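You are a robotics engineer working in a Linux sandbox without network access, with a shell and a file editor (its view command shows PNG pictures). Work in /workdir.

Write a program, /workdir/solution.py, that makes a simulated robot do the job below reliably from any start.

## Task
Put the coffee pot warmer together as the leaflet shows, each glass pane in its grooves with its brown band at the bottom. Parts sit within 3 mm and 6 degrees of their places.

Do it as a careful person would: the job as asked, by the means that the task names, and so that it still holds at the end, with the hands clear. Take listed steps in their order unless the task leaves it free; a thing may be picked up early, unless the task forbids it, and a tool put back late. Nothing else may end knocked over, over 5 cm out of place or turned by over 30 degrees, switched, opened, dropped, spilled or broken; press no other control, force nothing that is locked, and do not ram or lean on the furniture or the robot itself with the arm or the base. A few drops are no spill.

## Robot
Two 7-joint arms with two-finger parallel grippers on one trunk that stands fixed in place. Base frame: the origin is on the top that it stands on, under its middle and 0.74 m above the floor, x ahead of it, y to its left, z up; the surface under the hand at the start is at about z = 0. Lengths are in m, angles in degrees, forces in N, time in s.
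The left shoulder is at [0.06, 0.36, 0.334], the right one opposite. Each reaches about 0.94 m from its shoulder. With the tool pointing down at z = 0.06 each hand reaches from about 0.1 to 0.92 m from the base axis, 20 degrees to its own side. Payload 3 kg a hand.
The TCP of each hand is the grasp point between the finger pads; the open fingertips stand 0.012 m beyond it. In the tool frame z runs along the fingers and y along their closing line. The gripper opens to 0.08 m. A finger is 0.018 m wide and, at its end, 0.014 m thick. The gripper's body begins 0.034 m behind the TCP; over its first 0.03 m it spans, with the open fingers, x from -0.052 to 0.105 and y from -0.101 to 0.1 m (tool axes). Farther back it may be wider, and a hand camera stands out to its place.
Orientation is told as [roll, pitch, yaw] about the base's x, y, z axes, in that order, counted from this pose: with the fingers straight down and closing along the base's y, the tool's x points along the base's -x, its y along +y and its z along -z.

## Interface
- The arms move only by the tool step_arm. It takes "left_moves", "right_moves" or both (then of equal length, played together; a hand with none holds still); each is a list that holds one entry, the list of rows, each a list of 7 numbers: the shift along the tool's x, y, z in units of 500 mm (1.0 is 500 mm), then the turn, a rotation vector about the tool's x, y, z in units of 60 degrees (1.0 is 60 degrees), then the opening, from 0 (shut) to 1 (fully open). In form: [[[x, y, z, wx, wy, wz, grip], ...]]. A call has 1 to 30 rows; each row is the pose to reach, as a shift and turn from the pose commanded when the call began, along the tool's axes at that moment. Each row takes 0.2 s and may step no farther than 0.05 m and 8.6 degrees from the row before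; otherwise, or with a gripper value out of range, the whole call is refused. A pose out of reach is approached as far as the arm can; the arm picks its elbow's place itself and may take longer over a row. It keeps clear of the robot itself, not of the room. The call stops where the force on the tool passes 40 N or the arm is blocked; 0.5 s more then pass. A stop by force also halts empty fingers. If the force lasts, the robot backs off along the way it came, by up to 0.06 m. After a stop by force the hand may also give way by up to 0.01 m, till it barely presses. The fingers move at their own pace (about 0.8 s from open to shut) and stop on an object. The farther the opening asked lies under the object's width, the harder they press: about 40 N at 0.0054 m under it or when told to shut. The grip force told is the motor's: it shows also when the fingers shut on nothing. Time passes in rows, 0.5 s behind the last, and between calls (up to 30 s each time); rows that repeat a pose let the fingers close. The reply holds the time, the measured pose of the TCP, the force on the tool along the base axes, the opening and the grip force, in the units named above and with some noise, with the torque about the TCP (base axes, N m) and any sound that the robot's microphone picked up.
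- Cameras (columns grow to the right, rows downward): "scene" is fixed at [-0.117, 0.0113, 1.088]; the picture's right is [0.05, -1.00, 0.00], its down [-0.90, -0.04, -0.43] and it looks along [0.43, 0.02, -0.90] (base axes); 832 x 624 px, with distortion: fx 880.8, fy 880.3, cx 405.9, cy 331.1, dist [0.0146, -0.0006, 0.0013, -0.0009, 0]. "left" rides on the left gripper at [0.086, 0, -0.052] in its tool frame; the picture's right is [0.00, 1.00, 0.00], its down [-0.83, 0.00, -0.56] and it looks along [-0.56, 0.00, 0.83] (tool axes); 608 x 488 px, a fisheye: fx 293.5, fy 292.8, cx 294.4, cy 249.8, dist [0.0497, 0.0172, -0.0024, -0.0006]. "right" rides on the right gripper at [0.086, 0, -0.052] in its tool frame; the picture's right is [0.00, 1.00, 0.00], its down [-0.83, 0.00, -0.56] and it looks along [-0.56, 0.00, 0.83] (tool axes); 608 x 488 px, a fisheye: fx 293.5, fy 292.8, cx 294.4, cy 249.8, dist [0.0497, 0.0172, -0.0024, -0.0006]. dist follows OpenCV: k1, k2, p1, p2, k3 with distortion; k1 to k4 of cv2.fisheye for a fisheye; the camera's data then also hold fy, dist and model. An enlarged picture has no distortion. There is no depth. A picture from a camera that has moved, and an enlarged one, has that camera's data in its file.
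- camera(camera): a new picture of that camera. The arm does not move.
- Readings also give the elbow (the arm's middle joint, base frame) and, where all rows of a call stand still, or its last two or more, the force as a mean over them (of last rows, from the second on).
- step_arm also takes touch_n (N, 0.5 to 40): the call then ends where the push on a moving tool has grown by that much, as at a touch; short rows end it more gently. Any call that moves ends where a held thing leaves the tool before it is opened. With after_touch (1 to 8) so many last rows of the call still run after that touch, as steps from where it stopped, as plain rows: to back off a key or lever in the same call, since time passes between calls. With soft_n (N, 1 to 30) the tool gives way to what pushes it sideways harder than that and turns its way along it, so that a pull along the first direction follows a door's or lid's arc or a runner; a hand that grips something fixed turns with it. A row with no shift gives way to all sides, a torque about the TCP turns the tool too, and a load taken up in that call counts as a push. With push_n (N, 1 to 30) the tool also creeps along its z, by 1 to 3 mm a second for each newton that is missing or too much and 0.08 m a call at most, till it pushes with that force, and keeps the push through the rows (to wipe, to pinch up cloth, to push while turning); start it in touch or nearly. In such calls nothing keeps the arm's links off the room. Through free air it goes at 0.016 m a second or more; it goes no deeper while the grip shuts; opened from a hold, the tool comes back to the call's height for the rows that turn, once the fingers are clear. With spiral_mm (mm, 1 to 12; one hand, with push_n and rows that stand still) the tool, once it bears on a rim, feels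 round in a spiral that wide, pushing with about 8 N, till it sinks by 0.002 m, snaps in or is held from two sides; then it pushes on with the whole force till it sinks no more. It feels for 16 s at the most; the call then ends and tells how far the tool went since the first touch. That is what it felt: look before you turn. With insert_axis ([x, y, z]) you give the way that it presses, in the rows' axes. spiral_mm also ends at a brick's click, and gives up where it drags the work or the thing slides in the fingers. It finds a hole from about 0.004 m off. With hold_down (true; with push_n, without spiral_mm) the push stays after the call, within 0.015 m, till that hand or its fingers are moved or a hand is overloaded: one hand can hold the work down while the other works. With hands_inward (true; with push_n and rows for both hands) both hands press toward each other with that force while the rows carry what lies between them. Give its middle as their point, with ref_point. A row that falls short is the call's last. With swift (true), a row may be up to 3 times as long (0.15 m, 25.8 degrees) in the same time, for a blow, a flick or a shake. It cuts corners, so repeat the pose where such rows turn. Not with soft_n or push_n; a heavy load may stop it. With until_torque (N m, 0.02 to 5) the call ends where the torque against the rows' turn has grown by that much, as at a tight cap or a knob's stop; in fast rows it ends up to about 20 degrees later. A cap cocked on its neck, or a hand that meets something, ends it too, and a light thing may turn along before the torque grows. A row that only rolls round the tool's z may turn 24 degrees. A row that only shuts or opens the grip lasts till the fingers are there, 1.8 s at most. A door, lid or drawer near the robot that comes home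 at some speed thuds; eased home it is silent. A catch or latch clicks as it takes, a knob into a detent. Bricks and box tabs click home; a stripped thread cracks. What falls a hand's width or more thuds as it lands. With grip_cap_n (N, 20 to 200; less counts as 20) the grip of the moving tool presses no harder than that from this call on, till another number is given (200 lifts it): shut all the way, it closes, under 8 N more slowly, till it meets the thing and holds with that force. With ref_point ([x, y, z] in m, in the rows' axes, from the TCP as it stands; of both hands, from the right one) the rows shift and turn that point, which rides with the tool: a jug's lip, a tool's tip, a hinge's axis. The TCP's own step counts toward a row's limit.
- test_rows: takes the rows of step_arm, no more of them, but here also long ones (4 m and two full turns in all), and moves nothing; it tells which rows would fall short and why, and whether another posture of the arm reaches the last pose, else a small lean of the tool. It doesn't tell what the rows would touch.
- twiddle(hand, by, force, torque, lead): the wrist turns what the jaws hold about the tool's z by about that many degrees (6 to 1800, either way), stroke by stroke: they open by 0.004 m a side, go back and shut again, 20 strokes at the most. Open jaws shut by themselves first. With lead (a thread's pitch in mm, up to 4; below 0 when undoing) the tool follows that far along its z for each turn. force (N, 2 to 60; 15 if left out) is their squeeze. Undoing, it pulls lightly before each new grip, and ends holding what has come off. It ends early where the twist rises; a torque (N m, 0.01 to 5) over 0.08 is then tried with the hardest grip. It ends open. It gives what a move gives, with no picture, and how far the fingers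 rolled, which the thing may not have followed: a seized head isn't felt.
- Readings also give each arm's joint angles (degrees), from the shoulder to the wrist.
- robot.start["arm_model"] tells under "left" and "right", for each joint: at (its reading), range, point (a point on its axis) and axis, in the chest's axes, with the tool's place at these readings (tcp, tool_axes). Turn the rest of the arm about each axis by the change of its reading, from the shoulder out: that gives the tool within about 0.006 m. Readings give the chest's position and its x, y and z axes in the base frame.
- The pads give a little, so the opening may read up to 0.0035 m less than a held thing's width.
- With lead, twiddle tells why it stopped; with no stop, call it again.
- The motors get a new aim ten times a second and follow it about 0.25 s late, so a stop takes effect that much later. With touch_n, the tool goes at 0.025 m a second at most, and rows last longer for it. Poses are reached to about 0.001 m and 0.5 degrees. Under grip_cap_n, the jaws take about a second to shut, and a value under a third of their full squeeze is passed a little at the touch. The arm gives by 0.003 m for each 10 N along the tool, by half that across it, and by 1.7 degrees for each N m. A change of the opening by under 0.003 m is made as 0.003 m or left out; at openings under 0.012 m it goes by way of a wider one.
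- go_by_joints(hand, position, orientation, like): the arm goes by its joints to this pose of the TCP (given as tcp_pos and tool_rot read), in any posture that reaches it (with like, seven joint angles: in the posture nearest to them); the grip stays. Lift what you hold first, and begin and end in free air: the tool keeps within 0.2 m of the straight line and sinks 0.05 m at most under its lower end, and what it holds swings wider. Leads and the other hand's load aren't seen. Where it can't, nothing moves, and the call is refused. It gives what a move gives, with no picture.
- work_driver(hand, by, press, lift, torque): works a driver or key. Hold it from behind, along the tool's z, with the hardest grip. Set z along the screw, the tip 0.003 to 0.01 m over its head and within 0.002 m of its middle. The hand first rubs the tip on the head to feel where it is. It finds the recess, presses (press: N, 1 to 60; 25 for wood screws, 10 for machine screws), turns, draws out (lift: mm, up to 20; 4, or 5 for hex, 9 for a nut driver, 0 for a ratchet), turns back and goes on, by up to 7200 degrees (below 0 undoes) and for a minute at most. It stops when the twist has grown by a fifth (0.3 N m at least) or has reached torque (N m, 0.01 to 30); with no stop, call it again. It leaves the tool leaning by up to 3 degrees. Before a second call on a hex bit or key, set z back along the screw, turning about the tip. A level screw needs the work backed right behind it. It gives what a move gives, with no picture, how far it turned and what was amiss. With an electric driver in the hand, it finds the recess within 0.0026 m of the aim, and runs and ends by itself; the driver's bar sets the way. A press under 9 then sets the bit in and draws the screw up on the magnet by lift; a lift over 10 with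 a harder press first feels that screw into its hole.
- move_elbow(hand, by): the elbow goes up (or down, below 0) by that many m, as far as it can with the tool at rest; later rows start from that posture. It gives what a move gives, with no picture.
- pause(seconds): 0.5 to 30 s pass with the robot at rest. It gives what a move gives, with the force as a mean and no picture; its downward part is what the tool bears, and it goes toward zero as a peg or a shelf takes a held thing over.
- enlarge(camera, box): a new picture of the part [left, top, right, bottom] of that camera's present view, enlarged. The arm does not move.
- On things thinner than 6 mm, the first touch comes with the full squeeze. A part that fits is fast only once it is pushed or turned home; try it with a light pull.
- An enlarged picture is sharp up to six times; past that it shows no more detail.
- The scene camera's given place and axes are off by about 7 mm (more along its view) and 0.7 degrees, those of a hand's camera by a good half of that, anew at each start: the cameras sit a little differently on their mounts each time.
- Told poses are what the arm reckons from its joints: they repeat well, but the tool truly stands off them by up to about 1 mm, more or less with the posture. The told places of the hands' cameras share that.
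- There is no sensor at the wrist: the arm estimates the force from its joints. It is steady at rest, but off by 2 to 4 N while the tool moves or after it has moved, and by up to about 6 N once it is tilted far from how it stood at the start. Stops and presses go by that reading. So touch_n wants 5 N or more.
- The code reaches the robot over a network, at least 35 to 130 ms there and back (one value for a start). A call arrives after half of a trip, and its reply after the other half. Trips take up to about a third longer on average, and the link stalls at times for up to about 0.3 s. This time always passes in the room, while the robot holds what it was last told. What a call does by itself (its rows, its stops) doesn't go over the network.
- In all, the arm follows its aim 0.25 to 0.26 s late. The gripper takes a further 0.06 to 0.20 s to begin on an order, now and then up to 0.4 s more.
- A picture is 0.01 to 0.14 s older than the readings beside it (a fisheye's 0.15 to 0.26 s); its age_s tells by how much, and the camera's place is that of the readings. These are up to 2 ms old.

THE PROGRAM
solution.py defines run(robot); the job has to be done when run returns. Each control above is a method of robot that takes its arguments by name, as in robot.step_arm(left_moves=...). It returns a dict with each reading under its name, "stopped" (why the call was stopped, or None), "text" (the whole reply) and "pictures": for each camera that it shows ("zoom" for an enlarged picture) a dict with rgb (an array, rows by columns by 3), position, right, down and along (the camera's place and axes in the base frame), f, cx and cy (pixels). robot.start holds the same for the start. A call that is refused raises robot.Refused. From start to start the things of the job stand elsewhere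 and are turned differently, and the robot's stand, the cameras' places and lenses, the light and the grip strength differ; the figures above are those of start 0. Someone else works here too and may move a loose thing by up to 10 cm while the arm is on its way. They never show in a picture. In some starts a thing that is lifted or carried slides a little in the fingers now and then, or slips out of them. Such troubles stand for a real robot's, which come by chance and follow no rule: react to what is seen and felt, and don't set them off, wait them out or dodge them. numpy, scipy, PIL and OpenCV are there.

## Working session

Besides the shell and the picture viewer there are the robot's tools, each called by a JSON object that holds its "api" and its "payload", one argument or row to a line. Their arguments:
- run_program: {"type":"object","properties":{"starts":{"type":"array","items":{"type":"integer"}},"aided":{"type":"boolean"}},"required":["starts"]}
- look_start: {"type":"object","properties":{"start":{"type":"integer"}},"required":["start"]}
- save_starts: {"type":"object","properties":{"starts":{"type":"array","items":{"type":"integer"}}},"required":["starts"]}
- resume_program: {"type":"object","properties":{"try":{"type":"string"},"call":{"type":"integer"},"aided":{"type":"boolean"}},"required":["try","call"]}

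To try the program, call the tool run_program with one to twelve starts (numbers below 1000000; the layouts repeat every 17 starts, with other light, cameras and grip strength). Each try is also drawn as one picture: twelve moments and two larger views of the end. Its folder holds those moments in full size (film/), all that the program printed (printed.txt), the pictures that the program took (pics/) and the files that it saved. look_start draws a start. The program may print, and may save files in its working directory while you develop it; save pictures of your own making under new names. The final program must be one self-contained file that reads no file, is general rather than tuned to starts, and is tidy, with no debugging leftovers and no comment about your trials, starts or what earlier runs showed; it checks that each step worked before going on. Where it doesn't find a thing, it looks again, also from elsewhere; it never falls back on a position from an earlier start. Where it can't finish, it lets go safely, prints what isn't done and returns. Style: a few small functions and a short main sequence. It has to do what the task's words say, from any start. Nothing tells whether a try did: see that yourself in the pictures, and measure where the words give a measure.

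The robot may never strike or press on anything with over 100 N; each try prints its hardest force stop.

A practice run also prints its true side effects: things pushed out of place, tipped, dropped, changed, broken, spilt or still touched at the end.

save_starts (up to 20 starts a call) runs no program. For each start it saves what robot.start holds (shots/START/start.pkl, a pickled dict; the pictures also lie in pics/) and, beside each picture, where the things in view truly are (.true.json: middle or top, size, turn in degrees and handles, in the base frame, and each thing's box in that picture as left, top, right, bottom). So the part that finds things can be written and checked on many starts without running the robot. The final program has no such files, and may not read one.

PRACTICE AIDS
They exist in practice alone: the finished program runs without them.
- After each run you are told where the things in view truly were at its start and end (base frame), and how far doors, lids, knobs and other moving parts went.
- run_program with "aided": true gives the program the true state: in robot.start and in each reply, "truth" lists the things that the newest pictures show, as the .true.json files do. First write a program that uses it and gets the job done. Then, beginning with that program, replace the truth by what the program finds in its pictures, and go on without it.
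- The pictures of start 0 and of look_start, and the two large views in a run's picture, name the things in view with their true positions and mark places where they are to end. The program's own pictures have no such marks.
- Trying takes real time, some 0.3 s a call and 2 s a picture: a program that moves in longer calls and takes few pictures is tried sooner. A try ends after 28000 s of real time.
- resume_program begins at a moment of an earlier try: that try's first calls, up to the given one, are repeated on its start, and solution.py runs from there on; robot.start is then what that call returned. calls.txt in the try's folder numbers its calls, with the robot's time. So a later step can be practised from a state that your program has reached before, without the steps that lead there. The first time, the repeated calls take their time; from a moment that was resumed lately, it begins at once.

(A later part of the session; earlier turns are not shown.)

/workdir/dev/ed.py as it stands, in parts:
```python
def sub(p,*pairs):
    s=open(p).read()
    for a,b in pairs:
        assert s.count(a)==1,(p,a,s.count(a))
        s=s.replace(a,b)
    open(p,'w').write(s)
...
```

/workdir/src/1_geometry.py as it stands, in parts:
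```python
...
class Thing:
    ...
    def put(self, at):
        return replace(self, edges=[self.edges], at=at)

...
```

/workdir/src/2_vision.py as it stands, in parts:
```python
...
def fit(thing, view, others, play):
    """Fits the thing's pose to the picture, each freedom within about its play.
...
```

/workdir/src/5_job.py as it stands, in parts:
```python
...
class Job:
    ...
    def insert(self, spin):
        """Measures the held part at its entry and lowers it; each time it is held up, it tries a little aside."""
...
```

```bash
cd /workdir; cat src/5_job.py
```

```text
# ------------------------------------------------------------------ the job

TABLE = grid(np.arange(-20, 620, 3.), np.arange(-620, 570, 3.))
STATIONS = [(310, 390), (310, 130), (310, -130), (310, -390)]
SPARE_STATIONS = [(240, 0), (400, -230), (400, 230), (340, -500), (340, 480)]
FOUND = .42
ATTEMPTS = 4
AT_GRASP = grid(np.arange(-4, 4.1, .25), np.arange(-2.5, 2.6, .25), np.arange(-1, 1.1, .5)), (.4, .7, 1.5)
IN_CARRY = grid(np.arange(-1, 1.1, .5), np.arange(-4, 22, .25), np.arange(-12, 12.1, .5)), (3, 1, 2.5)
NUDGES = [(0, 0), (0, 0), (.8, 0), (-.8, 0), (0, .6), (0, -.6), (1.6, 0), (-1.6, 0), (2.4, 0), (-2.4, 0)]


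def level(at, z):
    """The pose stood upright at that height."""
    return pose(*at[:2, 3], z, rz=np.degrees(np.arctan2(at[1, 0], at[0, 0])))


class Bench:
    """What is known about the things on the table, and the looks that keep it fresh."""

    def __init__(self, robot):
        self.fixtures, self.shapes = make_robot(), make_things()
        self.things, self.fitted, self.calibrated = {}, {}, False
        self.arms = [Arm(robot, side, self.things) for side in ('left', 'right')]

    def obstacles(self, *skipped):
        return [thing for thing in self.things.values() if thing not in skipped]

    def others(self, *skipped):
        return self.fixtures + self.obstacles(*skipped)

    def use(self, arm):
        for other in self.arms:
            if other is not arm:
                other.park()

    def overlook(self, x, y):
        arm = self.arms[0 if y > 200 else 1]
        self.use(arm)
        if arm.swing(pose(x + 44, y, 350, ry=34) @ DOWN) and arm.opening < 80:
            arm.grip(80)
        return arm.look(grid((x - 270, x + 270), (y - 270, y + 270), (0,)))

    def survey(self):
        """Finds all that is not yet fitted, looking from further places while something is missing."""
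        views = [self.overlook(*spot) for spot in STATIONS]
        for name in self.shapes:
            self.things.pop(name, None)
        if self.fitted:
            self.find_again(views)
        for spot in [*SPARE_STATIONS, None]:
            for name in self.shapes:
                if name not in self.things and (name == 'base' or 'base' in self.things):
                    self.find(name, views)
            missing = [name for name in self.shapes if name not in self.things]
            if not missing or spot is None:
                return missing
            views.append(self.overlook(*spot))

    def find(self, name, views):
        thing, area = self.shapes[name], TABLE
        if name == 'leaflet':
            area = area[(area[:, 0] > 380) & (abs(area[:, 1]) < 400)]
        others = [other for other in self.others() if 'pane' not in name or other.name != 'pane stand']
        at, support = search(thing.put(pose(z=6 * ('pane' in name))), views, others, area)
        if support < FOUND:
            return
        stand = self.things.get('bar stand')
        if 'bar' in name and stand and stand.distance(at[:3, 3]) < 5:
            at, _ = search(thing.put(pose(z=7)), views, self.others(stand), area[norm(area - at[:2, 3], axis=1) < 40])
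        self.relocate(thing, at)
        panes = [thing for name, thing in self.things.items() if 'pane' in name]
        if len(panes) == 4 and 'pane stand' not in self.things:
            self.things['pane stand'] = make_pane_stand(panes)
        if not self.calibrated:
            self.calibrated = all([self.calibrate(arm, thing) for arm in self.arms[::-1]])

    def assembly(self):
        """The base with the flat parts on it as one thing, and the things round it."""
        base = self.shapes['base']
        parts = [self.shapes[name].put(at) for name, at in self.fitted.items() if not self.shapes[name].tubes]
        edges = [np.c_[part.points(), part.edges[:, 3:] @ part.at[:3, :3].T] for part in parts]
        boxes = [np.sort(placed(part.at, corners), 0) for part in parts for corners in part.boxes]
        return (Thing('base', [base.edges, *edges], [*base.boxes, *boxes], at=base.at),
                [thing for thing in self.others(base) if thing.name not in self.fitted])

    def find_again(self, views, *held):
        """Looks for the base, with all that is on it, round its last place."""
        whole, others = self.assembly()
        area = TABLE[norm(TABLE - whole.at[:2, 3], axis=1) < 125]
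        at, support = search(whole.put(pose()), views, [*others, *held], area)
        if support < FOUND:
            raise Trouble('the base is not found again')
        self.relocate(self.shapes['base'], at @ pose(rz=180 * (at[:3, 0] @ whole.at[:3, 0] < 0)))

    def relocate(self, thing, at):
        """Notes the thing's new pose; the base and what is fitted on it move as one."""
        thing.at, self.things[thing.name] = at, thing
        if thing.name in self.fitted or thing.name == 'base':
            base = at @ inv(self.fitted.get(thing.name, pose()))
            for name, on_base in [('base', pose()), *self.fitted.items()]:
                self.things[name] = self.shapes[name]
                self.things[name].at = base @ on_base

    def calibrate(self, arm, base):
        """Finds how the camera sits on the hand by looking at the base with the wrist turned."""
        self.use(arm)
        out, views = base.at[:2, 3] - arm.shoulder, []
        over = arm.shoulder + out * max(1, 380 / norm(out))
        for turn in (-60, 20, 90, 160):
            if arm.swing(pose(*over, 240, rz=np.degrees(np.arctan2(out[1], out[0])) - arm.sign * turn) @ DOWN):
                views.append(arm.look(base.points()))
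        for reach in ((15, 15, 12, 0, 0, 2), (3, 3, 3, 0, 0, 0)):
            fits = [(view, *settle(base, view, [], reach, (3, 3, 5, .5, .5, 2))) for view in views]
            fits = [(view, at) for view, at, support in fits if support > FOUND]
            if len(fits) < 2:
                raise Trouble('the base was not seen well enough to set up the cameras')
            error, base.at = mount_error(*zip(*fits))
            arm.mount = arm.mount @ error
        return True

    def track(self, thing, view, *held):
        """Refines the pose of a thing that stands where it was last seen; False if it does not."""
        glazed = thing.name == 'base' and sum('pane' in name for name in self.fitted) == 4
        model, others = self.assembly() if glazed else (thing, self.others(thing))
        turn = 0 if thing.tubes else 3
        at, support = settle(model, view, [*others, *held], (6, 6, 0, thing.sway, 0, turn),
                             (3, 3, .7, .1 + thing.sway / 3, .1, turn + .01))
        if support > FOUND:
            self.relocate(thing, at)
        return support > FOUND


class Job:
    """The moves of the assembly. Between `take` and `release` one arm holds `part` at `held` in its tool frame."""

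    def __init__(self, robot):
        self.bench = Bench(robot)
        self.arm = self.step = self.part = self.taken = self.held = self.origin = None

    def goal(self, step):
        bench = self.bench
        if step.guide == 'base':
            return bench.things['base'].at @ step.goal
        nominal = next(other.goal for other in STEPS if other.part == step.guide)
        return bench.things[step.guide].at @ inv(nominal) @ step.goal

    def scene_at(self, step):
        """The things as they will stand when the step is due."""
        earlier = {other.part: other.goal for other in STEPS[:STEPS.index(step)]}
        return [thing.put(self.bench.things['base'].at @ earlier[thing.name]) if thing.name in earlier else thing
                for thing in self.bench.obstacles() if thing.name != step.part]

    def direct_plans(self, step, part):
        return plans(self.bench.arms, step, part, self.bench.things['base'].at @ step.goal, self.scene_at(step))

    def choose(self, step, part, options):
        """The first plan that the arm can follow to its end, and the way to the part."""
        bench, hand = self.bench, hand_points(step.opening)
        for plan in islice(options, 30):
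            arm, start, end = plan.arm, part.at @ plan.spin @ plan.grasp, plan.goal @ plan.grasp
            load = np.r_[hand, placed(inv(plan.grasp), part.edges[:, :3])]
            bench.use(arm)
            way = arm.route(arm.aim, start, hand, bench.obstacles())
            if arm.reaches([*way, start, *arm.route(start, end, load, bench.obstacles(part)), end]):
                return plan, way
        return None, None

    def take(self, step, part, options):
        """Picks the part up by one of the plans and gives that plan; None if none will do."""
        plan, way = self.choose(step, part, options)
        if plan is None:
            return None
        arm, grasp = plan.arm, plan.spin @ plan.grasp
        arm.opening = step.opening
        if not arm.move(*way):
            raise Trouble(f'the hand did not get above the {part.name}')
        for height in (part.edges[:, 2].max() + 22 - grasp[2, 3], 0):
            if not self.bench.track(part, arm.look(part.points())):
                raise Trouble(f'the {part.name} is no longer where it was')
            if not arm.move(raised(part.at @ grasp, height), touch_n=12):
                raise Trouble(f'the hand was stopped on its way down to the {part.name}')
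        arm.grip(0)
        if not max(step.width - 4.5, .8) < arm.width < step.width + 2:
            arm.grip(step.opening)
            raise Trouble(f'the fingers did not close on the {part.name}')
        self.arm, self.step, self.part = arm, step, self.bench.things.pop(part.name)
        self.origin = level(part.at @ plan.spin, part.at[2, 3])
        self.taken = self.held = inv(plan.grasp)
        self.taken = self.held = self.see_hold(arm.look(self.load().points()), AT_GRASP)
        self.bring(raised(arm.aim, 16), step=8)
        return plan

    def bring(self, *waypoints, **limits):
        """Moves the held part; False if it was stopped."""
        arrived = self.arm.move(*waypoints, **limits)
        if self.arm.width < self.step.width * .4:
            self.part = None
            raise Trouble(f'the {self.step.part} slipped out of the fingers')
        return arrived

    def carry(self, goal):
        arm = self.arm
        load = np.r_[hand_points(arm.width), placed(self.held, self.part.edges[:, :3])]
        if not self.bring(*arm.route(arm.aim, goal @ inv(self.held), load, self.bench.obstacles())):
            raise Trouble(f'the hand was stopped while it carried the {self.part.name}')

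    def look_past_load(self, points):
        return self.arm.look(np.r_[points, self.load().points(), self.load().points() - (0, 0, 15)])

    def see_hold(self, view, changes=IN_CARRY):
        """How the part sits in the fingers."""
        at, support = find_in_fingers(self.part.put(self.arm.tool @ self.taken), view, *changes)
        if support < FOUND - .1:
            raise Trouble(f'the {self.part.name} is not seen in the fingers')
        return inv(self.arm.tool) @ at

    def load(self):
        return self.part.put(self.arm.tool @ self.held)

    def mate(self):
        return self.bench.things['frame' if self.step.guide == 'frame' else 'base']

    def present(self, spin):
        """Holds the part high over its place, a pane beside the base where its foot shows, and measures both."""
        offset = self.step.goal[:3, 3] * (1, 1, 0)
        beside = inv(self.step.goal) @ pose(*offset * 26 / max(norm(offset), 1)) @ self.step.goal
        for _ in range(3):
            self.carry(self.goal(self.step) @ beside @ spin)
            view = self.look_past_load(self.mate().points())
            self.held = self.see_hold(view)
            if self.bench.track(self.mate(), view, self.load()):
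                return
            self.bring(raised(self.arm.aim, 110))
            view = self.look_past_load(self.mate().at[:3, 3] + grid((-200, 200), (-200, 200), (0,)))
            self.bench.find_again([view], self.load())
        raise Trouble('the base is no longer where it was')

    def insert(self, spin):
        """Measures the held part at its entry and lowers it; each time it is held up, it tries a little aside."""
        arm, step = self.arm, self.step
        seat = lambda: self.goal(step) @ spin @ inv(self.held)
        for nudge in NUDGES:
            self.present(spin)
            self.bring(raised(seat(), arm.aim[2, 3] - seat()[2, 3]))
            self.bring(raised(seat(), step.depth + 5), touch_n=12)
            view = self.look_past_load(self.mate().points())
            held = self.see_hold(view)
            if self.load().offset(arm.tool @ held) > 1.5:
                self.held = held
            if self.bench.track(self.mate(), view, self.load()):
                aim = pose(*(self.goal(step) @ spin)[:2, :2] @ nudge) @ seat()
                if self.lower(aim):
                    return
                self.bring(raised(aim, step.depth + 5), step=8)
        raise Trouble(f'the {step.part} does not go into its place')

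    def lower(self, seat):
        """Lowers the tool stage by stage; False if it is held up on the way or meets no seat."""
        arm, depth, drop = self.arm, self.step.depth, self.step.drop
        for height, limits in ((depth + 1.5, dict(step=2)), (depth - 2.5, dict(step=1.5)),
                               (min(depth - 2.5, drop + 3), dict(step=4, touch_n=12))):
            if not self.bring(raised(seat, height), **limits) or arm.held_up() > .95:
                return False
        for height in [drop] if drop else (-1, -2.5, -4):
            if not self.bring(raised(seat, height), step=1.5) or arm.held_up() > .6:
                break
        return abs(arm.tool[2, 3] - seat[2, 3] - drop) < 2

    def release(self):
        arm, self.part = self.arm, None
        arm.grip(self.step.opening)
        arm.move(raised(arm.aim, 20), step=10)
        arm.move(raised(arm.aim, 30))
        arm.raise_elbow()

    def fit_part(self, step):
        bench = self.bench
        part = bench.things[step.part]
        plan = self.take(step, part, self.direct_plans(step, part))
        if plan is None and self.set_aside(step):
            plan = self.take(step, part, self.direct_plans(step, part))
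        if plan is None:
            raise Trouble(f'the {part.name} cannot be reached')
        self.insert(inv(bench.things['base'].at @ step.goal) @ plan.goal)
        self.release()
        self.verify(step, part)

    def verify(self, step, part):
        """Checks that the part sits in its place, looking at a flat one from the side."""
        bench, arm = self.bench, self.arm
        if not part.tubes:
            arm.turn_aside()
        view = arm.look(np.r_[part.put(self.goal(step)).points(), self.mate().points()])
        bench.track(self.mate(), view, part.put(self.goal(step)))
        part.at = self.goal(step)
        at, support = settle(part, view, bench.others(), (3, 3, 0, 0, 0, 0), (2, 2, 1, 1, 1, .01 if part.tubes else 1))
        if support < FOUND or part.offset(at) > 3:
            raise Trouble(f'the {part.name} is not seen in its place')
        bench.fitted[part.name] = level(inv(bench.things['base'].at) @ at, step.goal[2, 3])
        bench.relocate(bench.things['base'], bench.things['base'].at)

    def free_spots(self, part):
        """Poses on the table with room round them, the roomiest first."""
        base = self.bench.things['base'].at[:3, 3]
        spots = grid(np.arange(150, 480, 15), np.arange(-450, 460, 15), (10,))
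        room = clearance(spots[:, None], self.bench.others(part))
        spots = spots[np.argsort(norm(spots - base, axis=1) / 8 - np.minimum(room, 120))]
        for _ in range(10):
            for yaw in (0,) if part.tubes else (0, 90, 45, -45):
                at = pose(*spots[0, :2], rz=yaw)
                if clearance(part.put(at).points(), self.bench.others(part)) > 30:
                    yield at
            spots = spots[norm(spots - spots[0], axis=1) > 60]

    def set_down(self, spot):
        """Stands the held part on the spot and lets go."""
        part = self.part
        self.carry(spot)
        with suppress(Trouble):
            self.held = self.see_hold(self.look_past_load(spot[None, :3, 3]))
        if self.bring(raised(spot, 5) @ inv(self.held), touch_n=12):
            self.bring(raised(spot, -.5) @ inv(self.held), step=1.5)
        self.release()
        self.bench.relocate(part, spot)

    def set_aside(self, step):
        """Moves a part from where it cannot be taken to its place to a spot from where it can."""
        bench = self.bench
        part, loose = bench.things[step.part], replace(step, leans=LEANS)
        if not any(plans(bench.arms, loose, part, raised(part.at, 100), bench.obstacles(part))):
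            return False
        for spot in self.free_spots(part):
            if least_cost(self.direct_plans(step, part.put(spot))) < 16:
                plan = self.take(step, part, plans(bench.arms, loose, part, spot, bench.obstacles(part)))
                if plan:
                    self.set_down(plan.goal)
                    if not bench.track(part, self.arm.look(part.points())):
                        raise Trouble(f'the {part.name} is not seen where it was set down')
                    return True
        return False

    def let_go(self):
        """Sets a held part down where it came from, or else on whatever is under it."""
        with suppress(Trouble):
            if self.part:
                self.set_down(self.origin)
        if self.part:
            self.arm.move(raised(self.arm.aim, 12 - self.arm.aim[2, 3]), touch_n=10)
            self.release()

    def assemble(self):
        bench = self.bench
        missing = bench.survey()
        todo = [step for step in STEPS if step.part not in bench.fitted]
        if 'base' in missing or todo[0].part in missing:
            raise Trouble(f'not found: {", ".join(missing)}')
        awkward = [step for step in todo if step.part not in missing and 'pane' not in step.part
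                   and least_cost(self.direct_plans(step, bench.things[step.part])) > 22]
        for step in todo:
            awkward = [later for later in awkward if later.part not in bench.fitted and not self.set_aside(later)]
            if step.part in missing:
                raise Trouble(f'not found: {step.part}')
            self.fit_part(step)


def run(robot):
    job, troubles = Job(robot), Counter()
    for arm in job.bench.arms:
        arm.move(raised(arm.aim, 370 - arm.aim[2, 3]))
    while len(job.bench.fitted) < len(STEPS) and troubles[len(job.bench.fitted)] < ATTEMPTS:
        try:
            job.assemble()
        except (Trouble, robot.Refused) as trouble:
            print(trouble)
            troubles[len(job.bench.fitted)] += 1
            job.let_go()
    job.bench.use(None)
    left = [step.part for step in STEPS if step.part not in job.bench.fitted]
    print(f'Not done: {", ".join(left)}' if left else 'The warmer is put together.')
```

```bash
cd /workdir; cat dev/t_hold.py; cat dev/debug_tail.py; cat dev/build.sh dev/brief.sh; cat dev/ed.py
```

```text
"""t_hold.py NAME v|b|- 'a=1,b=2' ... : hold estimator variants against truth"""
import sys,re; B=sys.argv[1:]; sys.argv=['x']
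exec(open('/workdir/dev/show.py').read().split("if __name__")[0])
def steps(self,P):
    slope = norm(cv2.blur(cv2.Sobel(self.image, cv2.CV_32F, 0, 1, scale=.125), (P['bw'], 1)), axis=2)
    ridge = np.maximum(slope - cv2.blur(slope, (1, P['rw'])), 0) ** 2
    return maximum_filter1d(ridge / (ridge + P['c']**2), P['w'], axis=0)
def hold_moves(P):
    r=np.random.default_rng(0);n=P['n']
    kinds=[(1-P['ps']-P['pp'],(P['sx'],1,.35),0),(P['ps'],(P['sx'],1,P['st']),20),(P['pp'],(2,3,5),6)]
    return np.vstack([r.normal(0,s,(n,3))+np.outer(r.random(n),(0,d,0)) for _,s,d in kinds]),np.repeat([k[0] for k in kinds],n)
def measure(part,view,P):
    tool=view.hand.at
    part=part.put(fit(part, view, [], (.01, 1, .01, .5, .01, .01 if part.tubes else .5))[0]) if P['lat'] else part
    edges=visible_edges(part,view,[]);ends=edges[abs(edges[:,4])>.9,:3]
    if len(ends)>40: ends=ends[::len(ends)//40+1]
    moved=lambda x: raised(tool @ pose(x[...,0], ry=x[...,2]) @ inv(tool) @ part.at, -x[...,1])
    x,w=P['moves'];index,inside=view.pixel(view.project(placed(moved(x),ends))[0])
    ll=np.where(inside,steps(view,P)[index],.2).sum(1)*P['g']/8
    w=w*np.exp(ll-ll.max());w/=w.sum()
    mode=np.array([c[np.argsort(c)][np.searchsorted(np.cumsum(w[np.argsort(c)]),.5)] for c in x.T])
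    near=w*(norm(x-mode,axis=1)<3);best=near@x/max(near.sum(),1e-9)
    return *fit(part.put(moved(best)), view, [], (.01, 1, .01, .3, .01, .01 if part.tubes else .3)),np.r_[best,near.sum()]
H=[h for h in pickle.load(open('/workdir/tmp/holds.pkl','rb')) if re.search(B[0],h['name']) and (h['k']<4 or h['k']%2==0 and h['k']<14 and h['name']!='tealight') and h['o']['tilt']<15]
D=dict(bw=7,rw=11,c=1.,w=3,n=4000,ps=.15,pp=.05,sx=1,st=.5,g=5,lat=1)
V={}
for a in B[2:]: V[a]={**D,**eval(f'dict({a})')};V[a]['moves']=hold_moves(V[a])
res={k:[] for k in V};import collections;cnt=collections.Counter((h['run'],h['name']) for h in H);W=np.array([cnt[h['run'],h['name']]**-.5 for h in H]);W/=W.sum()
View.edge_maps=lambda s:None
for h in H:
    v=vload(h['run'],h['n']);v.arm.mount=h['mount'];part=SH[h['name']].put(v.hand.at@h['nom']);s=f"{h['run'][-10:]} {h['name']} v{h['n']} k{h['k']} T{h['o']['tilt']}";bad=0
    for key,P in V.items():
        at,sup,k=measure(part,v,P)
        e=placed(at,np.array([[0,0,part.edges[:,2].max()/2]]))[0]-np.array(h['o']['centre'])*1000-h['me']
        tl=np.degrees(np.arccos(min(1,at[2,2])));r=(e[:2]@v.hand.at[:2,0]/norm(v.hand.at[:2,0]),e[2],tl-h['o']['tilt']);res[key].append(r)
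        s+=f' | {r[0]:4.1f} {r[1]:4.1f} {r[2]:4.1f} {sup:.2f}';bad=bad or (abs(np.array(r))>(1.8,2.5,2.5)).any()
    if B[1]=='v' or B[1]=='b' and bad: print(s,np.array(k).round(1))
for k,r in res.items(): r=np.array(r);print(f'{k:22s} mean',W@r,'rms',(W@r**2)**.5,'med',np.median(abs(r),0),'gross',(abs(r)>(1.5,2.5,2)).sum(0),len(r))


# ---- debugging (dev only)
import pickle as _pk, time as _tm, traceback as _tb
np.set_printoptions(suppress=True, linewidth=200, precision=2)
_L = open('log.txt', 'w', buffering=1); _N = [0]; _S = {'truth': None, 'time': 0, 'calls': 0}
def _log(*a): print(f"[{_S['time']:.0f}s c{_S['calls']}]", *a, file=_L)
class _Rob:
    def __init__(s, r): s._r, s.start, s.Refused = r, r.start, r.Refused
    def __getattr__(s, n):
        def f(**k):
            _S['calls'] += 1
            try: o = getattr(s._r, n)(**k)
            except s._r.Refused as e: _log('REFUSED', n, str(e)[:150]); raise
            _S['time'] = o.get('time', _S['time']); _S['pic'] = o.get('pictures'); _S['last'] = o if 'left_tcp_pos' in o else _S.get('last')
            if o.get('truth'):
                _S['truth'] = o['truth']; held = _S.get('held', '?')
                for t in o['truth']:
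                    if 'pane' in t['name'] and 'stand' not in t['name']: continue
                    c = np.array(t['centre']) * 1000; old = _S.setdefault('pos', {}).get(t['name']); _S['pos'][t['name']] = c
                    if old is not None and norm(c - old) > 3 and held not in t['name'] and norm(c - old - (0, 0, 16)) > 3: _log('NOTE moved', t['name'], old, c - old, 'tilt', t['tilt'], 'yaw', t['yaw'])
            if o.get('stopped'): _log('STOP', n, o['stopped'], '|', [l for l in o['text'].split('\n') if 'sound' in l or 'heard' in l])
            elif any(w in o['text'] for w in ('sound', 'heard', 'thud', 'click')): _log('SOUND', [l for l in o['text'].split('\n') if any(w in l for w in ('sound', 'heard', 'thud', 'click'))])
            if n == 'test_rows' and 'fall short' in o['text']: _log('test:', o['text'][:170].replace('\n', ' '))
            return o
        return f
_look = Arm.look
def _look2(self, points):
    v = _look(self, points); _N[0] += 1; v.n = _N[0]; o = _S['last']
    _pk.dump({'pic': _S['pic']['zoom'], 'truth': _S['truth'], 'last': {k: x for k, x in o.items() if k != 'pictures'}, 'mount': self.mount, 'table': self.table_colour, 'side': self.side, 'tool': self.tool, 'width': self.width}, open(f'v{v.n:03d}.pkl', 'wb'))
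    return v
Arm.look = _look2
_KEY = {'base': 'warmer base', 'frame': 'crown', 'leaflet': 'leaflet', 'bar stand': 'bar stand', 'long pane': 'orange', 'short pane': 'green', 'cup': 'candle cup', 'tealight': 'tealight', 'long bar': 'long brass', 'short bar': 'short brass', 'chimney': 'chimney'}
def _err(t, at):
    c = [o for o in _S['truth'] or [] if _KEY[t.name.rstrip(' 12')] in o['name']]
    if not c: return ''
    mid = placed(at, np.array([[0, 0, t.edges[:, 2].max() / 2]]))[0]
    o = min(c, key=lambda o: norm(np.array(o['centre']) * 1000 - mid))
    return f"err{(mid - np.array(o['centre']) * 1000).round(1)} tilt{o['tilt']}"
_F = []
def _wrap(name):
    f = globals()[name]
    def g(thing, view, *a):
        others = a[0] if a and name != 'find_in_fingers' else []
        _S['depth'] = _S.get('depth', 0) + 1
        try: at, s = f(thing, view, *a)
        finally: _S['depth'] -= 1
        if _S['depth'] == 0:
            v = view[-1] if isinstance(view, list) else view
            _log(f'  v{v.n} {name} {thing.name} {s:.2f} d{twist(inv(thing.at) @ at)}' if name != 'search' else f'  search {thing.name} {s:.2f} at{twist(at)[[0, 1, 2, 5]]}', _err(thing, at))
            if name != 'search': _F.append((v.n, thing.name, thing.at.copy(), at, s, [(o.name, o.at.copy()) for o in others], v.arm.mount, ())); _pk.dump(_F, open('fits.pkl', 'wb'))
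        return at, s
    globals()[name] = g
for _n in ('settle', 'fit', 'search', 'find_in_fingers'): _wrap(_n)
def _trace(cls, name, show):
    f = getattr(cls, name)
    def g(self, *a, **k):
        r = f(self, *a, **k); m = show(self, r, *a, **k)
        if m: _log(m)
        return r
    setattr(cls, name, g)
_trace(Arm, 'grip', lambda s, r, o: f"grip {s.side} {o} -> {s.width:.1f} F{_S['last'][s.side + '_grasp_force']} at{s.tool[:3, 3]}")
_trace(Arm, 'move', lambda s, r, *w, **k: (not r or k.get('step', 40) < 5) and f"    move {r} z{s.aim[2, 3]:.1f} off{s.tool[:3, 3] - s.aim[:3, 3]} goal{s.tool[:3, 3] - w[-1][:3, 3] if not r else ''} F{_S['last'][s.side + '_contact_force']} w{s.width:.1f}" + ('' if r else f' q{s.joints}'))
_trace(Bench, 'calibrate', lambda s, r, arm, b: f'mount {arm.side} {twist(arm.mount)}')
_trace(Job, 'bring', lambda s, r, *a, **k: _S.update(held=_KEY[s.step.part.rstrip(' 12')]))
_trace(Arm, 'raise_elbow', lambda s, r: f'elbow {s.joints}')
_trace(Job, 'see_hold', lambda s, r, v, *a: norm(twist(inv(s.held) @ r)[[0, 2, 4]]) > 2.5 and f"NOTE hold {s.part.name} v{v.n} {twist(inv(s.held) @ r)[[0, 2, 4]]} {_err(s.part, s.arm.tool @ r)}")
_trace(Job, 'set_aside', lambda s, r, st: f'NOTE aside {st.part} {r}')
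_pr = Job.present
def _pr2(s, spin):
    _S['n', s.step.part] = _S.get(('n', s.step.part), 0) + 1
    if _S['n', s.step.part] > 1: _log('NOTE retry', s.step.part)
    _pr(s, spin)
Job.present = _pr2
_trace(Job, 'take', lambda s, r, st, p, o: f"TOOK {p.name} {r and (r.arm.side, round(r.cost, 1), twist(r.spin)[5].round(), twist(r.grasp @ DOWN))}")
_trace(Job, 'verify', lambda s, r, st, p: f"FITTED {st.part} {twist(inv(st.goal) @ s.bench.fitted[st.part])}")
_ti = Trouble.__init__
def _ti2(self, *a): _log('TROUBLE', *a); _ti(self, *a)
Trouble.__init__ = _ti2
_run = run
def run(robot):
    t0 = _tm.time()
    try: _run(_Rob(robot))
    except Exception: _log(_tb.format_exc()); raise
    finally: _log(f'real {_tm.time() - t0:.0f}s cpu {_tm.process_time():.0f}s')
#!/bin/sh
# usage: build.sh [final]
cd /workdir; if [ "$1" = final ]; then cat src/[0-9]_*.py > solution.py; else cat src/[0-9]_*.py dev/debug_tail.py > solution.py; fi; python -m py_compile solution.py && wc -l solution.py
#!/bin/sh
# brief.sh RUNNO : notable lines of each log
for d in /workdir/runs/$(printf %03d $1)_*; do echo "== $(basename $d) $(tail -1 $d/log.txt)"; grep -E "TROUBLE|STOP|REFUSED|SOUND|move False|NOTE|Error" $d/log.txt | sed 's/the force on the tool changed.*/touch/' | cut -c1-${2:-150} | head -${3:-14}; done
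def sub(p,*pairs):
    s=open(p).read()
    for a,b in pairs:
        assert s.count(a)==1,(p,a,s.count(a))
        s=s.replace(a,b)
    open(p,'w').write(s)
def between(p,a,b,new):
    s=open(p).read();i=s.index(a);j=s.index(b,i+1) if b else len(s)
    open(p,'w').write(s[:i]+new+s[j:])
```

```bash
cd /workdir; export OMP_NUM_THREADS=1; cat dev/show.py; cat dev/mk_holds.py; cat dev/t_ver.py
```

```text
"""show.py run vN [vN..] : overlays of the logged fits"""
import sys; sys.path.insert(0,'/workdir/dev')
exec(open('/workdir/dev/off.py').read())
def vload(run,n):
    d=pickle.load(open(f'{run}/v{n:03d}.pkl','rb'))
    a=FakeArm();a.tool,a.width,a.mount,a.table_colour=d['tool'],d['width'],d['mount'],d['table']
    v=View(d['pic'],a);v.raw=d['pic']['rgb'];v.d=d
    return v
def rdir(r): return glob.glob(f'/workdir/runs/{int(r):03d}_*')[0] if str(r).isdigit() else glob.glob(f'/workdir/runs/{int(r.split(":")[0]):03d}_start{r.split(":")[1]}')[0]
SH=make_things()
if __name__=='__main__':
    run=rdir(sys.argv[1]);F=pickle.load(open(run+'/fits.pkl','rb'));files=[]
    for a in sys.argv[2:]:
        raw=a.endswith('r');n=int(a.rstrip('r'));v=vload(run,n);fs={f[1]:f for f in F if f[0]==n and f[1] in SH}
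        im=cv2.resize(v.raw[...,::-1],None,fx=2,fy=2,interpolation=cv2.INTER_CUBIC)
        if not raw:
          for f in fs.values():
            v.arm.mount=f[6];t=SH[f[1]].put(f[3]);others=[SH[k].put(at) for k,at in f[5] if k in SH]
            e=visible_edges(t,v,others)
            if len(e):
                uv=v.project(placed(t.at,e[:,:3]))[0];w=v.edge_points(e,t.at,.15)[2]
                for p,ww in zip(uv,w): cv2.circle(im,tuple(((p+.5)*2*16-8).astype(int)),24,(0,255,0) if ww>.4 else (0,0,255),-1,cv2.LINE_AA,4)
            sp=placed(t.at,t.spots)
            for p,c,s in zip(v.project(sp)[0],v.colour_vote(sp,t.colour),v.sees(sp,others,-3)): cv2.circle(im,tuple((p*2).astype(int)),9,(255,255,0) if c>0 else (255,0,255),2 if s else 1)
        cv2.putText(im,f'v{n}',(10,40),0,1.3,(0,255,255),2)
        files.append(f'/workdir/tmp/s{len(files)}.png');cv2.imwrite(files[-1],im)
    k=len(files);sheet('/workdir/tmp/show.png',files,1 if k==1 else 2 if k<=4 else 3,1200 if k==1 else 800 if k<=4 else 600)
import sys,re; sys.argv=['x']
exec(open('/workdir/dev/show.py').read().split("if __name__")[0])
out=[]
for run in sorted(glob.glob('/workdir/runs/01[3-9]_*')+glob.glob('/workdir/runs/0[2-9]*')):
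    if not os.path.exists(run+'/fits.pkl'): continue
    F=pickle.load(open(run+'/fits.pkl','rb'));L=open(run+'/log.txt').read().split('\n');name=None
    for l in L:
        m=re.search(r'TOOK (.*?) \(',l)
        if m: name,nom,seen=m[1],None,set();continue
        if name and ' grip ' in l: name=None
        m=name and re.search(r' v(\d+) \w+ '+name+' ',l)
        if m and int(m[1]) not in seen:
            n=int(m[1]);seen.add(n);d=pickle.load(open(f'{run}/v{n:03d}.pkl','rb'));f=[f for f in F if f[0]==n and f[1]==name][0]
            if nom is None: nom=inv(d['tool'])@f[2]
            c=[o for o in d['truth'] or [] if KEY[name.rstrip(' 12')] in o['name']]
            if not c: continue
            o=min(c,key=lambda o:norm(np.array(o['centre'])*1000-d['tool'][:3,3]))
            mate=[g for g in F if g[0]==n and g[1] in('base','frame') and g[1]!=name and g[4]>.42];me=np.zeros(3)
            if mate:
                g=mate[-1];t=[o for o in d['truth'] if KEY[g[1]] in o['name']]
                if t: me[:2]=g[3][:2,3]-np.array(t[0]['centre'][:2])*1000;me[2]=g[3][2,3]-t[0]['foot_top_z'][0]*1000
            out.append(dict(run=run,n=n,name=name,nom=nom,mount=f[6],o=o,me=me,k=len(seen)))
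pickle.dump(out,open('/workdir/tmp/holds.pkl','wb'))
import collections;print(collections.Counter(o['name'] for o in out))
import sys,re; B=sys.argv[1:]; sys.argv=['x']
exec(open('/workdir/dev/show.py').read().split("if __name__")[0])
import collections;R=collections.defaultdict(list)
for run in sorted(glob.glob('/workdir/runs/016_*')+glob.glob('/workdir/runs/015_*')):
    F=pickle.load(open(run+'/fits.pkl','rb'));L=open(run+'/log.txt').read().split('\n')
    for a,b in zip(L,L[1:]):
        m=re.search(r' v(\d+) (?:settle|fit) (.*?) \d\.\d\d',a)
        if not(m and('FITTED' in b or 'not seen in its place' in b)) or not re.search(B[0],m[2]): continue
        n,name=int(m[1]),m[2];f=[f for f in F if f[0]==n and f[1]==name][-1]
        v=vload(run,n);v.arm.mount=f[6];others=[SH[k].put(at) for k,at in f[5] if k in SH and k!=name];part=SH[name].put(f[2])
        edges=visible_edges(part,v,others)
        x,z,t=grid(np.arange(-8,8.1,.5),np.arange(0,8,.5),np.arange(-8,9)).T
        cands=part.at@pose(x,0,z,ry=t)
        at,s=settle(part,v,others,(3,3,0,0,0,0),(2,2,2,3,3,.01 if part.tubes else 1))
        dev=norm(part.put(at).points()-part.points(),axis=1).max()
        o=min([o for o in v.d['truth'] if KEY[name.rstrip(' 12')] in o['name']] or [None],key=lambda o:o and norm(np.array(o['centre'])*1000-at[:3,3]))
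        R[name.rstrip(' 12')].append((s,dev))
        if dev>2.5 or s<.5 or o and o['tilt']>1: print(run[-11:],name,n,f'{f[4]:.2f} {s:.2f} dev{dev:.1f}',twist(inv(part.at)@at).round(1),o and o['tilt'])
for k,v in R.items():
    v=np.array(v);print(k,len(v),'sup',np.percentile(v[:,0],[0,10,50]).round(2),'dev',np.percentile(v[:,1],[50,90,100]).round(1))
```

```bash
cd /workdir; export OMP_NUM_THREADS=1; cp -r src tmp/src_ctx6; cp dev/t_hold.py dev/t_hold_ctx6.py
python - <<'E'
import sys; sys.path.insert(0,'dev')
from ed import *
p='dev/t_hold.py'
sub(p,("    return *fit(part.put(moved(best)), view, [], (.01, 1, .01, .3, .01, .01 if part.tubes else .3)),np.r_[best,near.sum()]",
"    return *fit(part.put(moved(best)), view, [], (P['rx'], P['rx'], P['rz'], P['rt'], P['rt'], .01) if part.tubes and P['rx'] else (.01, 1, .01, .3, .01, .01 if part.tubes else .3)),np.r_[best,near.sum()]"),
("g=5,lat=1)","g=6,lat=1,rx=0,rz=1,rt=.3)"),("c=1.,w=3","c=1.5,w=3"))
E
for n in cup chimney tealight; do echo $n; python dev/t_hold.py "^$n" - "" "rx=1,rz=1" "rx=1,rz=1,rt=.1" "rx=2,rz=2" "rx=.5,rz=.5" "rx=1,rz=1,rt=1" ; done
```

```text
cup
                       mean [-0.07 -0.35  0.33] rms [0.79 6.64 1.22] med [0.45 0.53 0.28] gross [10  7  6] 93
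rx=1,rz=1              mean [-0.03 -0.33  0.32] rms [0.58 6.61 1.17] med [0.24 0.49 0.26] gross [4 7 6] 93
rx=1,rz=1,rt=.1        mean [-0.05 -0.34  0.43] rms [0.6  6.61 1.25] med [0.26 0.49 0.34] gross [4 7 6] 93
rx=2,rz=2              mean [-0.03 -0.32  0.32] rms [0.57 6.57 1.17] med [0.24 0.49 0.27] gross [4 7 6] 93
rx=.5,rz=.5            mean [-0.03 -0.32  0.32] rms [0.61 6.62 1.17] med [0.27 0.52 0.26] gross [4 7 6] 93
rx=1,rz=1,rt=1         mean [-0.02 -0.32  0.33] rms [0.54 6.6  1.06] med [0.24 0.47 0.28] gross [4 7 6] 93
chimney
                       mean [ 0.26  0.16 -0.18] rms [0.64 0.5  0.55] med [0.52 0.39 0.44] gross [2 0 0] 77
rx=1,rz=1              mean [ 0.23  0.03 -0.14] rms [0.53 0.52 0.51] med [0.35 0.41 0.43] gross [0 0 0] 77
rx=1,rz=1,rt=.1        mean [ 0.2   0.03 -0.13] rms [0.56 0.53 0.57] med [0.41 0.47 0.45] gross [0 0 0] 77
rx=2,rz=2              mean [ 0.23  0.03 -0.13] rms [0.53 0.52 0.51] med [0.35 0.43 0.43] gross [0 0 0] 77
rx=.5,rz=.5            mean [ 0.23  0.04 -0.14] rms [0.54 0.51 0.51] med [0.35 0.4  0.43] gross [0 0 0] 77
rx=1,rz=1,rt=1         mean [ 0.24  0.06 -0.1 ] rms [0.53 0.51 0.5 ] med [0.36 0.37 0.44] gross [0 0 0] 77
tealight
                       mean [-0.56  0.1   0.1 ] rms [0.92 0.51 0.53] med [0.55 0.34 0.37] gross [14  0  0] 164
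rx=1,rz=1              mean [-0.4   0.22  0.15] rms [0.77 0.53 0.53] med [0.37 0.36 0.42] gross [9 0 0] 164
rx=1,rz=1,rt=.1        mean [-0.44  0.2   0.15] rms [0.84 0.54 0.55] med [0.44 0.34 0.4 ] gross [11  0  0] 164
rx=2,rz=2              mean [-0.38  0.23  0.15] rms [0.77 0.54 0.53] med [0.37 0.36 0.42] gross [10  0  0] 164
rx=.5,rz=.5            mean [-0.44  0.19  0.16] rms [0.79 0.5  0.53] med [0.41 0.34 0.41] gross [8 0 0] 164
rx=1,rz=1,rt=1         mean [-0.37  0.24  0.24] rms [0.74 0.52 0.53] med [0.37 0.38 0.43] gross [10  0  0] 164
```

```bash
cd /workdir; export OMP_NUM_THREADS=1; python dev/t_hold.py "^cup" b "rx=1,rz=1,rt=1"; python dev/t_hold.py "^tealight" b "rx=1,rz=1,rt=1"; python dev/t_hold.py "bar" b "" ; python dev/t_hold.py "long pane" b "";python dev/t_hold.py "frame" b ""
```

```text
013_start2 cup v20 k2 T0 |  0.5 -56.1  0.1 0.07 [-0.1  0.1 -0.   0.9]
15_start36 cup v20 k2 T0 | -0.6 -44.1  0.5 0.11 [0.1 0.  0.  0.8]
17_start71 cup v18 k3 T6 |  3.0  2.1 -4.6 0.32 [ 0.1 -0.3 -0.1  0.5]
17_start71 cup v19 k4 T2 |  2.5  3.0  3.4 0.47 [ 0.4 -0.8 -0.1  0.6]
17_start71 cup v21 k6 T1 |  2.9  2.5  8.4 0.30 [ 0.3 -0.5 -0.1  0.5]
17_start71 cup v23 k8 T5 |  2.8 -3.7  5.4 0.33 [ 0.6  5.8 -0.3  0.4]
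17_start71 cup v25 k10 T7 |  1.2  7.2  5.5 0.28 [-0.6  0.1  0.   0.5]
17_start71 cup v27 k12 T6 | -0.1  6.5  5.8 0.31 [-0.9 -0.1  0.   0.6]
rx=1,rz=1,rt=1         mean [-0.02 -0.32  0.33] rms [0.54 6.6  1.06] med [0.24 0.47 0.28] gross [4 7 6] 93
013_start7 tealight v20 k1 T0 |  2.1  0.3  0.5 0.67 [0.3 0.5 0.3 1. ]
15_start40 tealight v20 k1 T1 | -1.9 -1.5  0.3 0.69 [-0.5 -0.9  0.1  1. ]
15_start40 tealight v50 k2 T0 | -2.2 -1.5  1.4 0.62 [-0.5 -0.5  0.   1. ]
15_start40 tealight v51 k3 T0 | -2.1 -1.3  0.3 0.66 [-0.6 -0.8  0.1  1. ]
15_start44 tealight v15 k1 T0 |  2.8  0.2  0.2 0.68 [ 0.  -0.5 -0.   1. ]
rx=1,rz=1,rt=1         mean [-0.37  0.24  0.24] rms [0.74 0.52 0.53] med [0.37 0.38 0.43] gross [10  0  0] 164
013_start5 long bar v16 k1 T4 | -1.1 -0.2 -3.1 0.45 [-0.6 -0.1 -0.8  0.3]
15_start40 short bar v97 k3 T1 | -1.9 -1.9 -0.6 0.76 [-0.1  0.1  0.3  1. ]
15_start40 short bar v98 k4 T2 | -2.2 -1.5 -1.8 0.75 [-0.1  0.3  0.3  1. ]
15_start40 short bar v100 k6 T1 | -1.9 -1.4 -0.5 0.81 [ 0.2 -0.   0.1  1. ]
15_start40 short bar v102 k8 T1 | -1.9 -1.3 -0.7 0.80 [0.2 0.2 0.1 1. ]
15_start40 short bar v104 k10 T1 | -2.3 -1.2 -0.8 0.83 [0.4 0.2 0.  1. ]
15_start40 short bar v126 k3 T2 | -2.5 -1.6 -1.8 0.74 [-0.3  0.1  0.4  1. ]
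15_start40 short bar v127 k4 T2 | -2.7 -1.6 -1.4 0.77 [-0.3  0.4  0.4  1. ]
15_start40 short bar v129 k6 T1 | -2.5 -1.0 -0.8 0.83 [ 0.2 -0.3  0.   1. ]
15_start40 short bar v131 k8 T1 | -2.2 -1.6 -0.6 0.82 [ 0.3 -0.3 -0.   1. ]
15_start43 short bar v15 k1 T0 | -2.2 -1.0  0.6 0.70 [-0.3 -0.5  0.   1. ]
16_start55 short bar v15 k1 T0 | -2.3  0.8  1.0 0.54 [ 1.7 -0.7  0.1  0.9]
16_start60 short bar v71 k1 T3 |  1.2  2.7 -2.3 0.60 [-0.5  0.6 -0.   1. ]
16_start60 short bar v72 k2 T2 |  2.4  3.0 -1.9 0.57 [ 0.   0.6 -0.   1. ]
17_start67 short bar v70 k1 T0 | -2.9 -7.9  1.9 0.60 [1.5 6.9 2.  0.4]
17_start67 short bar v71 k2 T0 | -2.1 -1.6  0.4 0.68 [ 3.1 -0.3 -0.4  0.9]
                       mean [-0.35 -0.46  0.06] rms [0.96 1.2  0.8 ] med [0.52 0.62 0.51] gross [21  3  2] 107
013_start0 long pane 1 v35 k6 T1 | -3.7  1.5  0.9 0.73 [-1.6 -1.8 -0.2  0.6]
013_start0 long pane 1 v37 k8 T1 | -3.8  1.1  1.0 0.72 [-1.8 -1.2 -0.   1. ]
013_start0 long pane 1 v39 k10 T0 | -2.0  0.8  2.8 0.72 [-0.1 -0.3  0.5  0.8]
15_start43 long pane 2 v105 k1 T0 | -7.9  0.8  0.7 0.56 [-0.4 -0.3 -0.1  0.7]
15_start43 long pane 2 v106 k2 T6 | -7.4 -2.5  0.1 0.53 [0.2 1.3 0.1 0.9]
15_start43 long pane 2 v107 k3 T7 | -7.3 -3.5 -0.6 0.50 [0.4 2.6 0.1 0.4]
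15_start43 long pane 2 v108 k4 T7 | -7.9 -3.6 -0.9 0.46 [0.3 2.9 0.  0.3]
15_start43 long pane 2 v110 k6 T10 | -7.3 -7.1 -4.2 0.49 [ 2.2  5.4 -0.3  0.3]
15_start43 long pane 2 v112 k8 T11 | -9.4 -9.5 -4.8 0.47 [ 0.2  7.1 -0.   1. ]
15_start43 long pane 2 v114 k10 T13 | -10.8 -3.5 -6.7 0.49 [ 0.3  0.  -0.1  0.8]
                       mean [-0.28 -0.12  0.15] rms [1.3  0.86 0.62] med [0.39 0.33 0.28] gross [11  6  4] 171
                       mean [0.05 0.13 0.12] rms [0.47 0.42 0.31] med [0.4  0.3  0.27] gross [1 0 0] 66
```

```bash
cd /workdir; export OMP_NUM_THREADS=1
python - <<'E'
import sys; sys.path.insert(0,'dev')
from ed import *
p='dev/t_hold.py'
sub(p,("    w=w*np.exp(ll-ll.max());w/=w.sum()\n","    w=w/w.sum()\n    if h['k']>1 and 'post' in P: w=P['eps']*w+(1-P['eps'])*P['post']\n    w=w*np.exp(ll-ll.max());w/=w.sum();P['post']=w\n"),
("rx=0,rz=1,rt=.3","rx=1,rz=1,rt=1,eps=1,px=2"),("(P['pp'],(2,3,5),6)","(P['pp'],(P['px'],3,5),6)"))
E
for n in "short pane" "long pane" bar cup chimney tealight frame; do echo $n; python dev/t_hold.py "$n" - "" "eps=.1" "eps=.01" "eps=.1,px=4" ; done
```

```text
short pane
                       mean [-0.15  0.02  0.14] rms [0.56 0.42 0.4 ] med [0.42 0.3  0.28] gross [0 0 0] 129
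eps=.1                 mean [-0.15  0.02  0.15] rms [0.57 0.4  0.39] med [0.39 0.25 0.27] gross [2 0 0] 129
eps=.01                mean [-0.16  0.03  0.15] rms [0.55 0.44 0.39] med [0.39 0.25 0.27] gross [1 1 0] 129
eps=.1,px=4            mean [-0.15  0.02  0.15] rms [0.57 0.41 0.4 ] med [0.4  0.28 0.27] gross [2 0 0] 129
long pane
                       mean [-0.28 -0.12  0.15] rms [1.3  0.86 0.62] med [0.39 0.33 0.28] gross [11  6  4] 171
eps=.1                 mean [-0.26 -0.14  0.1 ] rms [1.3  1.06 0.77] med [0.39 0.33 0.29] gross [10  6  6] 171
eps=.01                mean [-0.26 -0.09  0.1 ] rms [1.37 1.14 0.79] med [0.39 0.35 0.29] gross [10  7  6] 171
eps=.1,px=4            mean [-0.2  -0.1   0.14] rms [1.06 0.87 0.6 ] med [0.39 0.33 0.28] gross [8 5 4] 171
bar
                       mean [-0.35 -0.46  0.06] rms [0.96 1.2  0.8 ] med [0.52 0.62 0.51] gross [21  3  2] 107
eps=.1                 mean [-0.32 -0.45  0.01] rms [0.89 1.18 0.9 ] med [0.5  0.61 0.48] gross [17  3  3] 107
eps=.01                mean [-0.31 -0.45  0.01] rms [0.88 1.17 0.9 ] med [0.5  0.61 0.48] gross [14  3  3] 107
eps=.1,px=4            mean [-0.31 -0.43  0.05] rms [0.87 1.1  0.81] med [0.5  0.61 0.48] gross [16  4  2] 107
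cup
                       mean [-0.02 -0.32  0.33] rms [0.54 6.6  1.06] med [0.24 0.47 0.28] gross [4 7 6] 93
eps=.1                 mean [-0.04 -0.35  0.14] rms [0.53 6.59 0.64] med [0.25 0.47 0.28] gross [2 4 3] 93
eps=.01                mean [-0.05 -0.35  0.14] rms [0.53 6.58 0.64] med [0.24 0.47 0.28] gross [2 4 3] 93
eps=.1,px=4            mean [-0.01 -0.31  0.12] rms [0.71 6.63 0.66] med [0.25 0.45 0.28] gross [3 4 4] 93
chimney
                       mean [ 0.24  0.06 -0.1 ] rms [0.53 0.51 0.5 ] med [0.36 0.37 0.44] gross [0 0 0] 77
eps=.1                 mean [ 0.25  0.07 -0.11] rms [0.55 0.51 0.51] med [0.34 0.38 0.46] gross [0 0 0] 77
eps=.01                mean [ 0.25  0.07 -0.11] rms [0.55 0.51 0.51] med [0.34 0.38 0.46] gross [0 0 0] 77
eps=.1,px=4            mean [ 0.25  0.07 -0.11] rms [0.55 0.51 0.51] med [0.34 0.38 0.46] gross [0 0 0] 77
tealight
                       mean [-0.37  0.24  0.24] rms [0.74 0.52 0.53] med [0.37 0.38 0.43] gross [10  0  0] 164
eps=.1                 mean [-0.37  0.24  0.26] rms [0.74 0.53 0.52] med [0.37 0.4  0.41] gross [10  0  0] 164
eps=.01                mean [-0.35  0.27  0.26] rms [0.75 0.6  0.52] med [0.37 0.41 0.41] gross [10  1  0] 164
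eps=.1,px=4            mean [-0.36  0.24  0.25] rms [0.74 0.53 0.52] med [0.37 0.4  0.41] gross [10  0  0] 164
frame
                       mean [0.05 0.13 0.12] rms [0.47 0.42 0.31] med [0.4  0.3  0.27] gross [1 0 0] 66
eps=.1                 mean [0.06 0.13 0.14] rms [0.48 0.41 0.31] med [0.38 0.27 0.27] gross [0 0 0] 66
eps=.01                mean [0.06 0.13 0.14] rms [0.48 0.41 0.31] med [0.38 0.27 0.27] gross [0 0 0] 66
eps=.1,px=4            mean [0.07 0.13 0.14] rms [0.48 0.41 0.31] med [0.38 0.27 0.27] gross [0 0 0] 66
```

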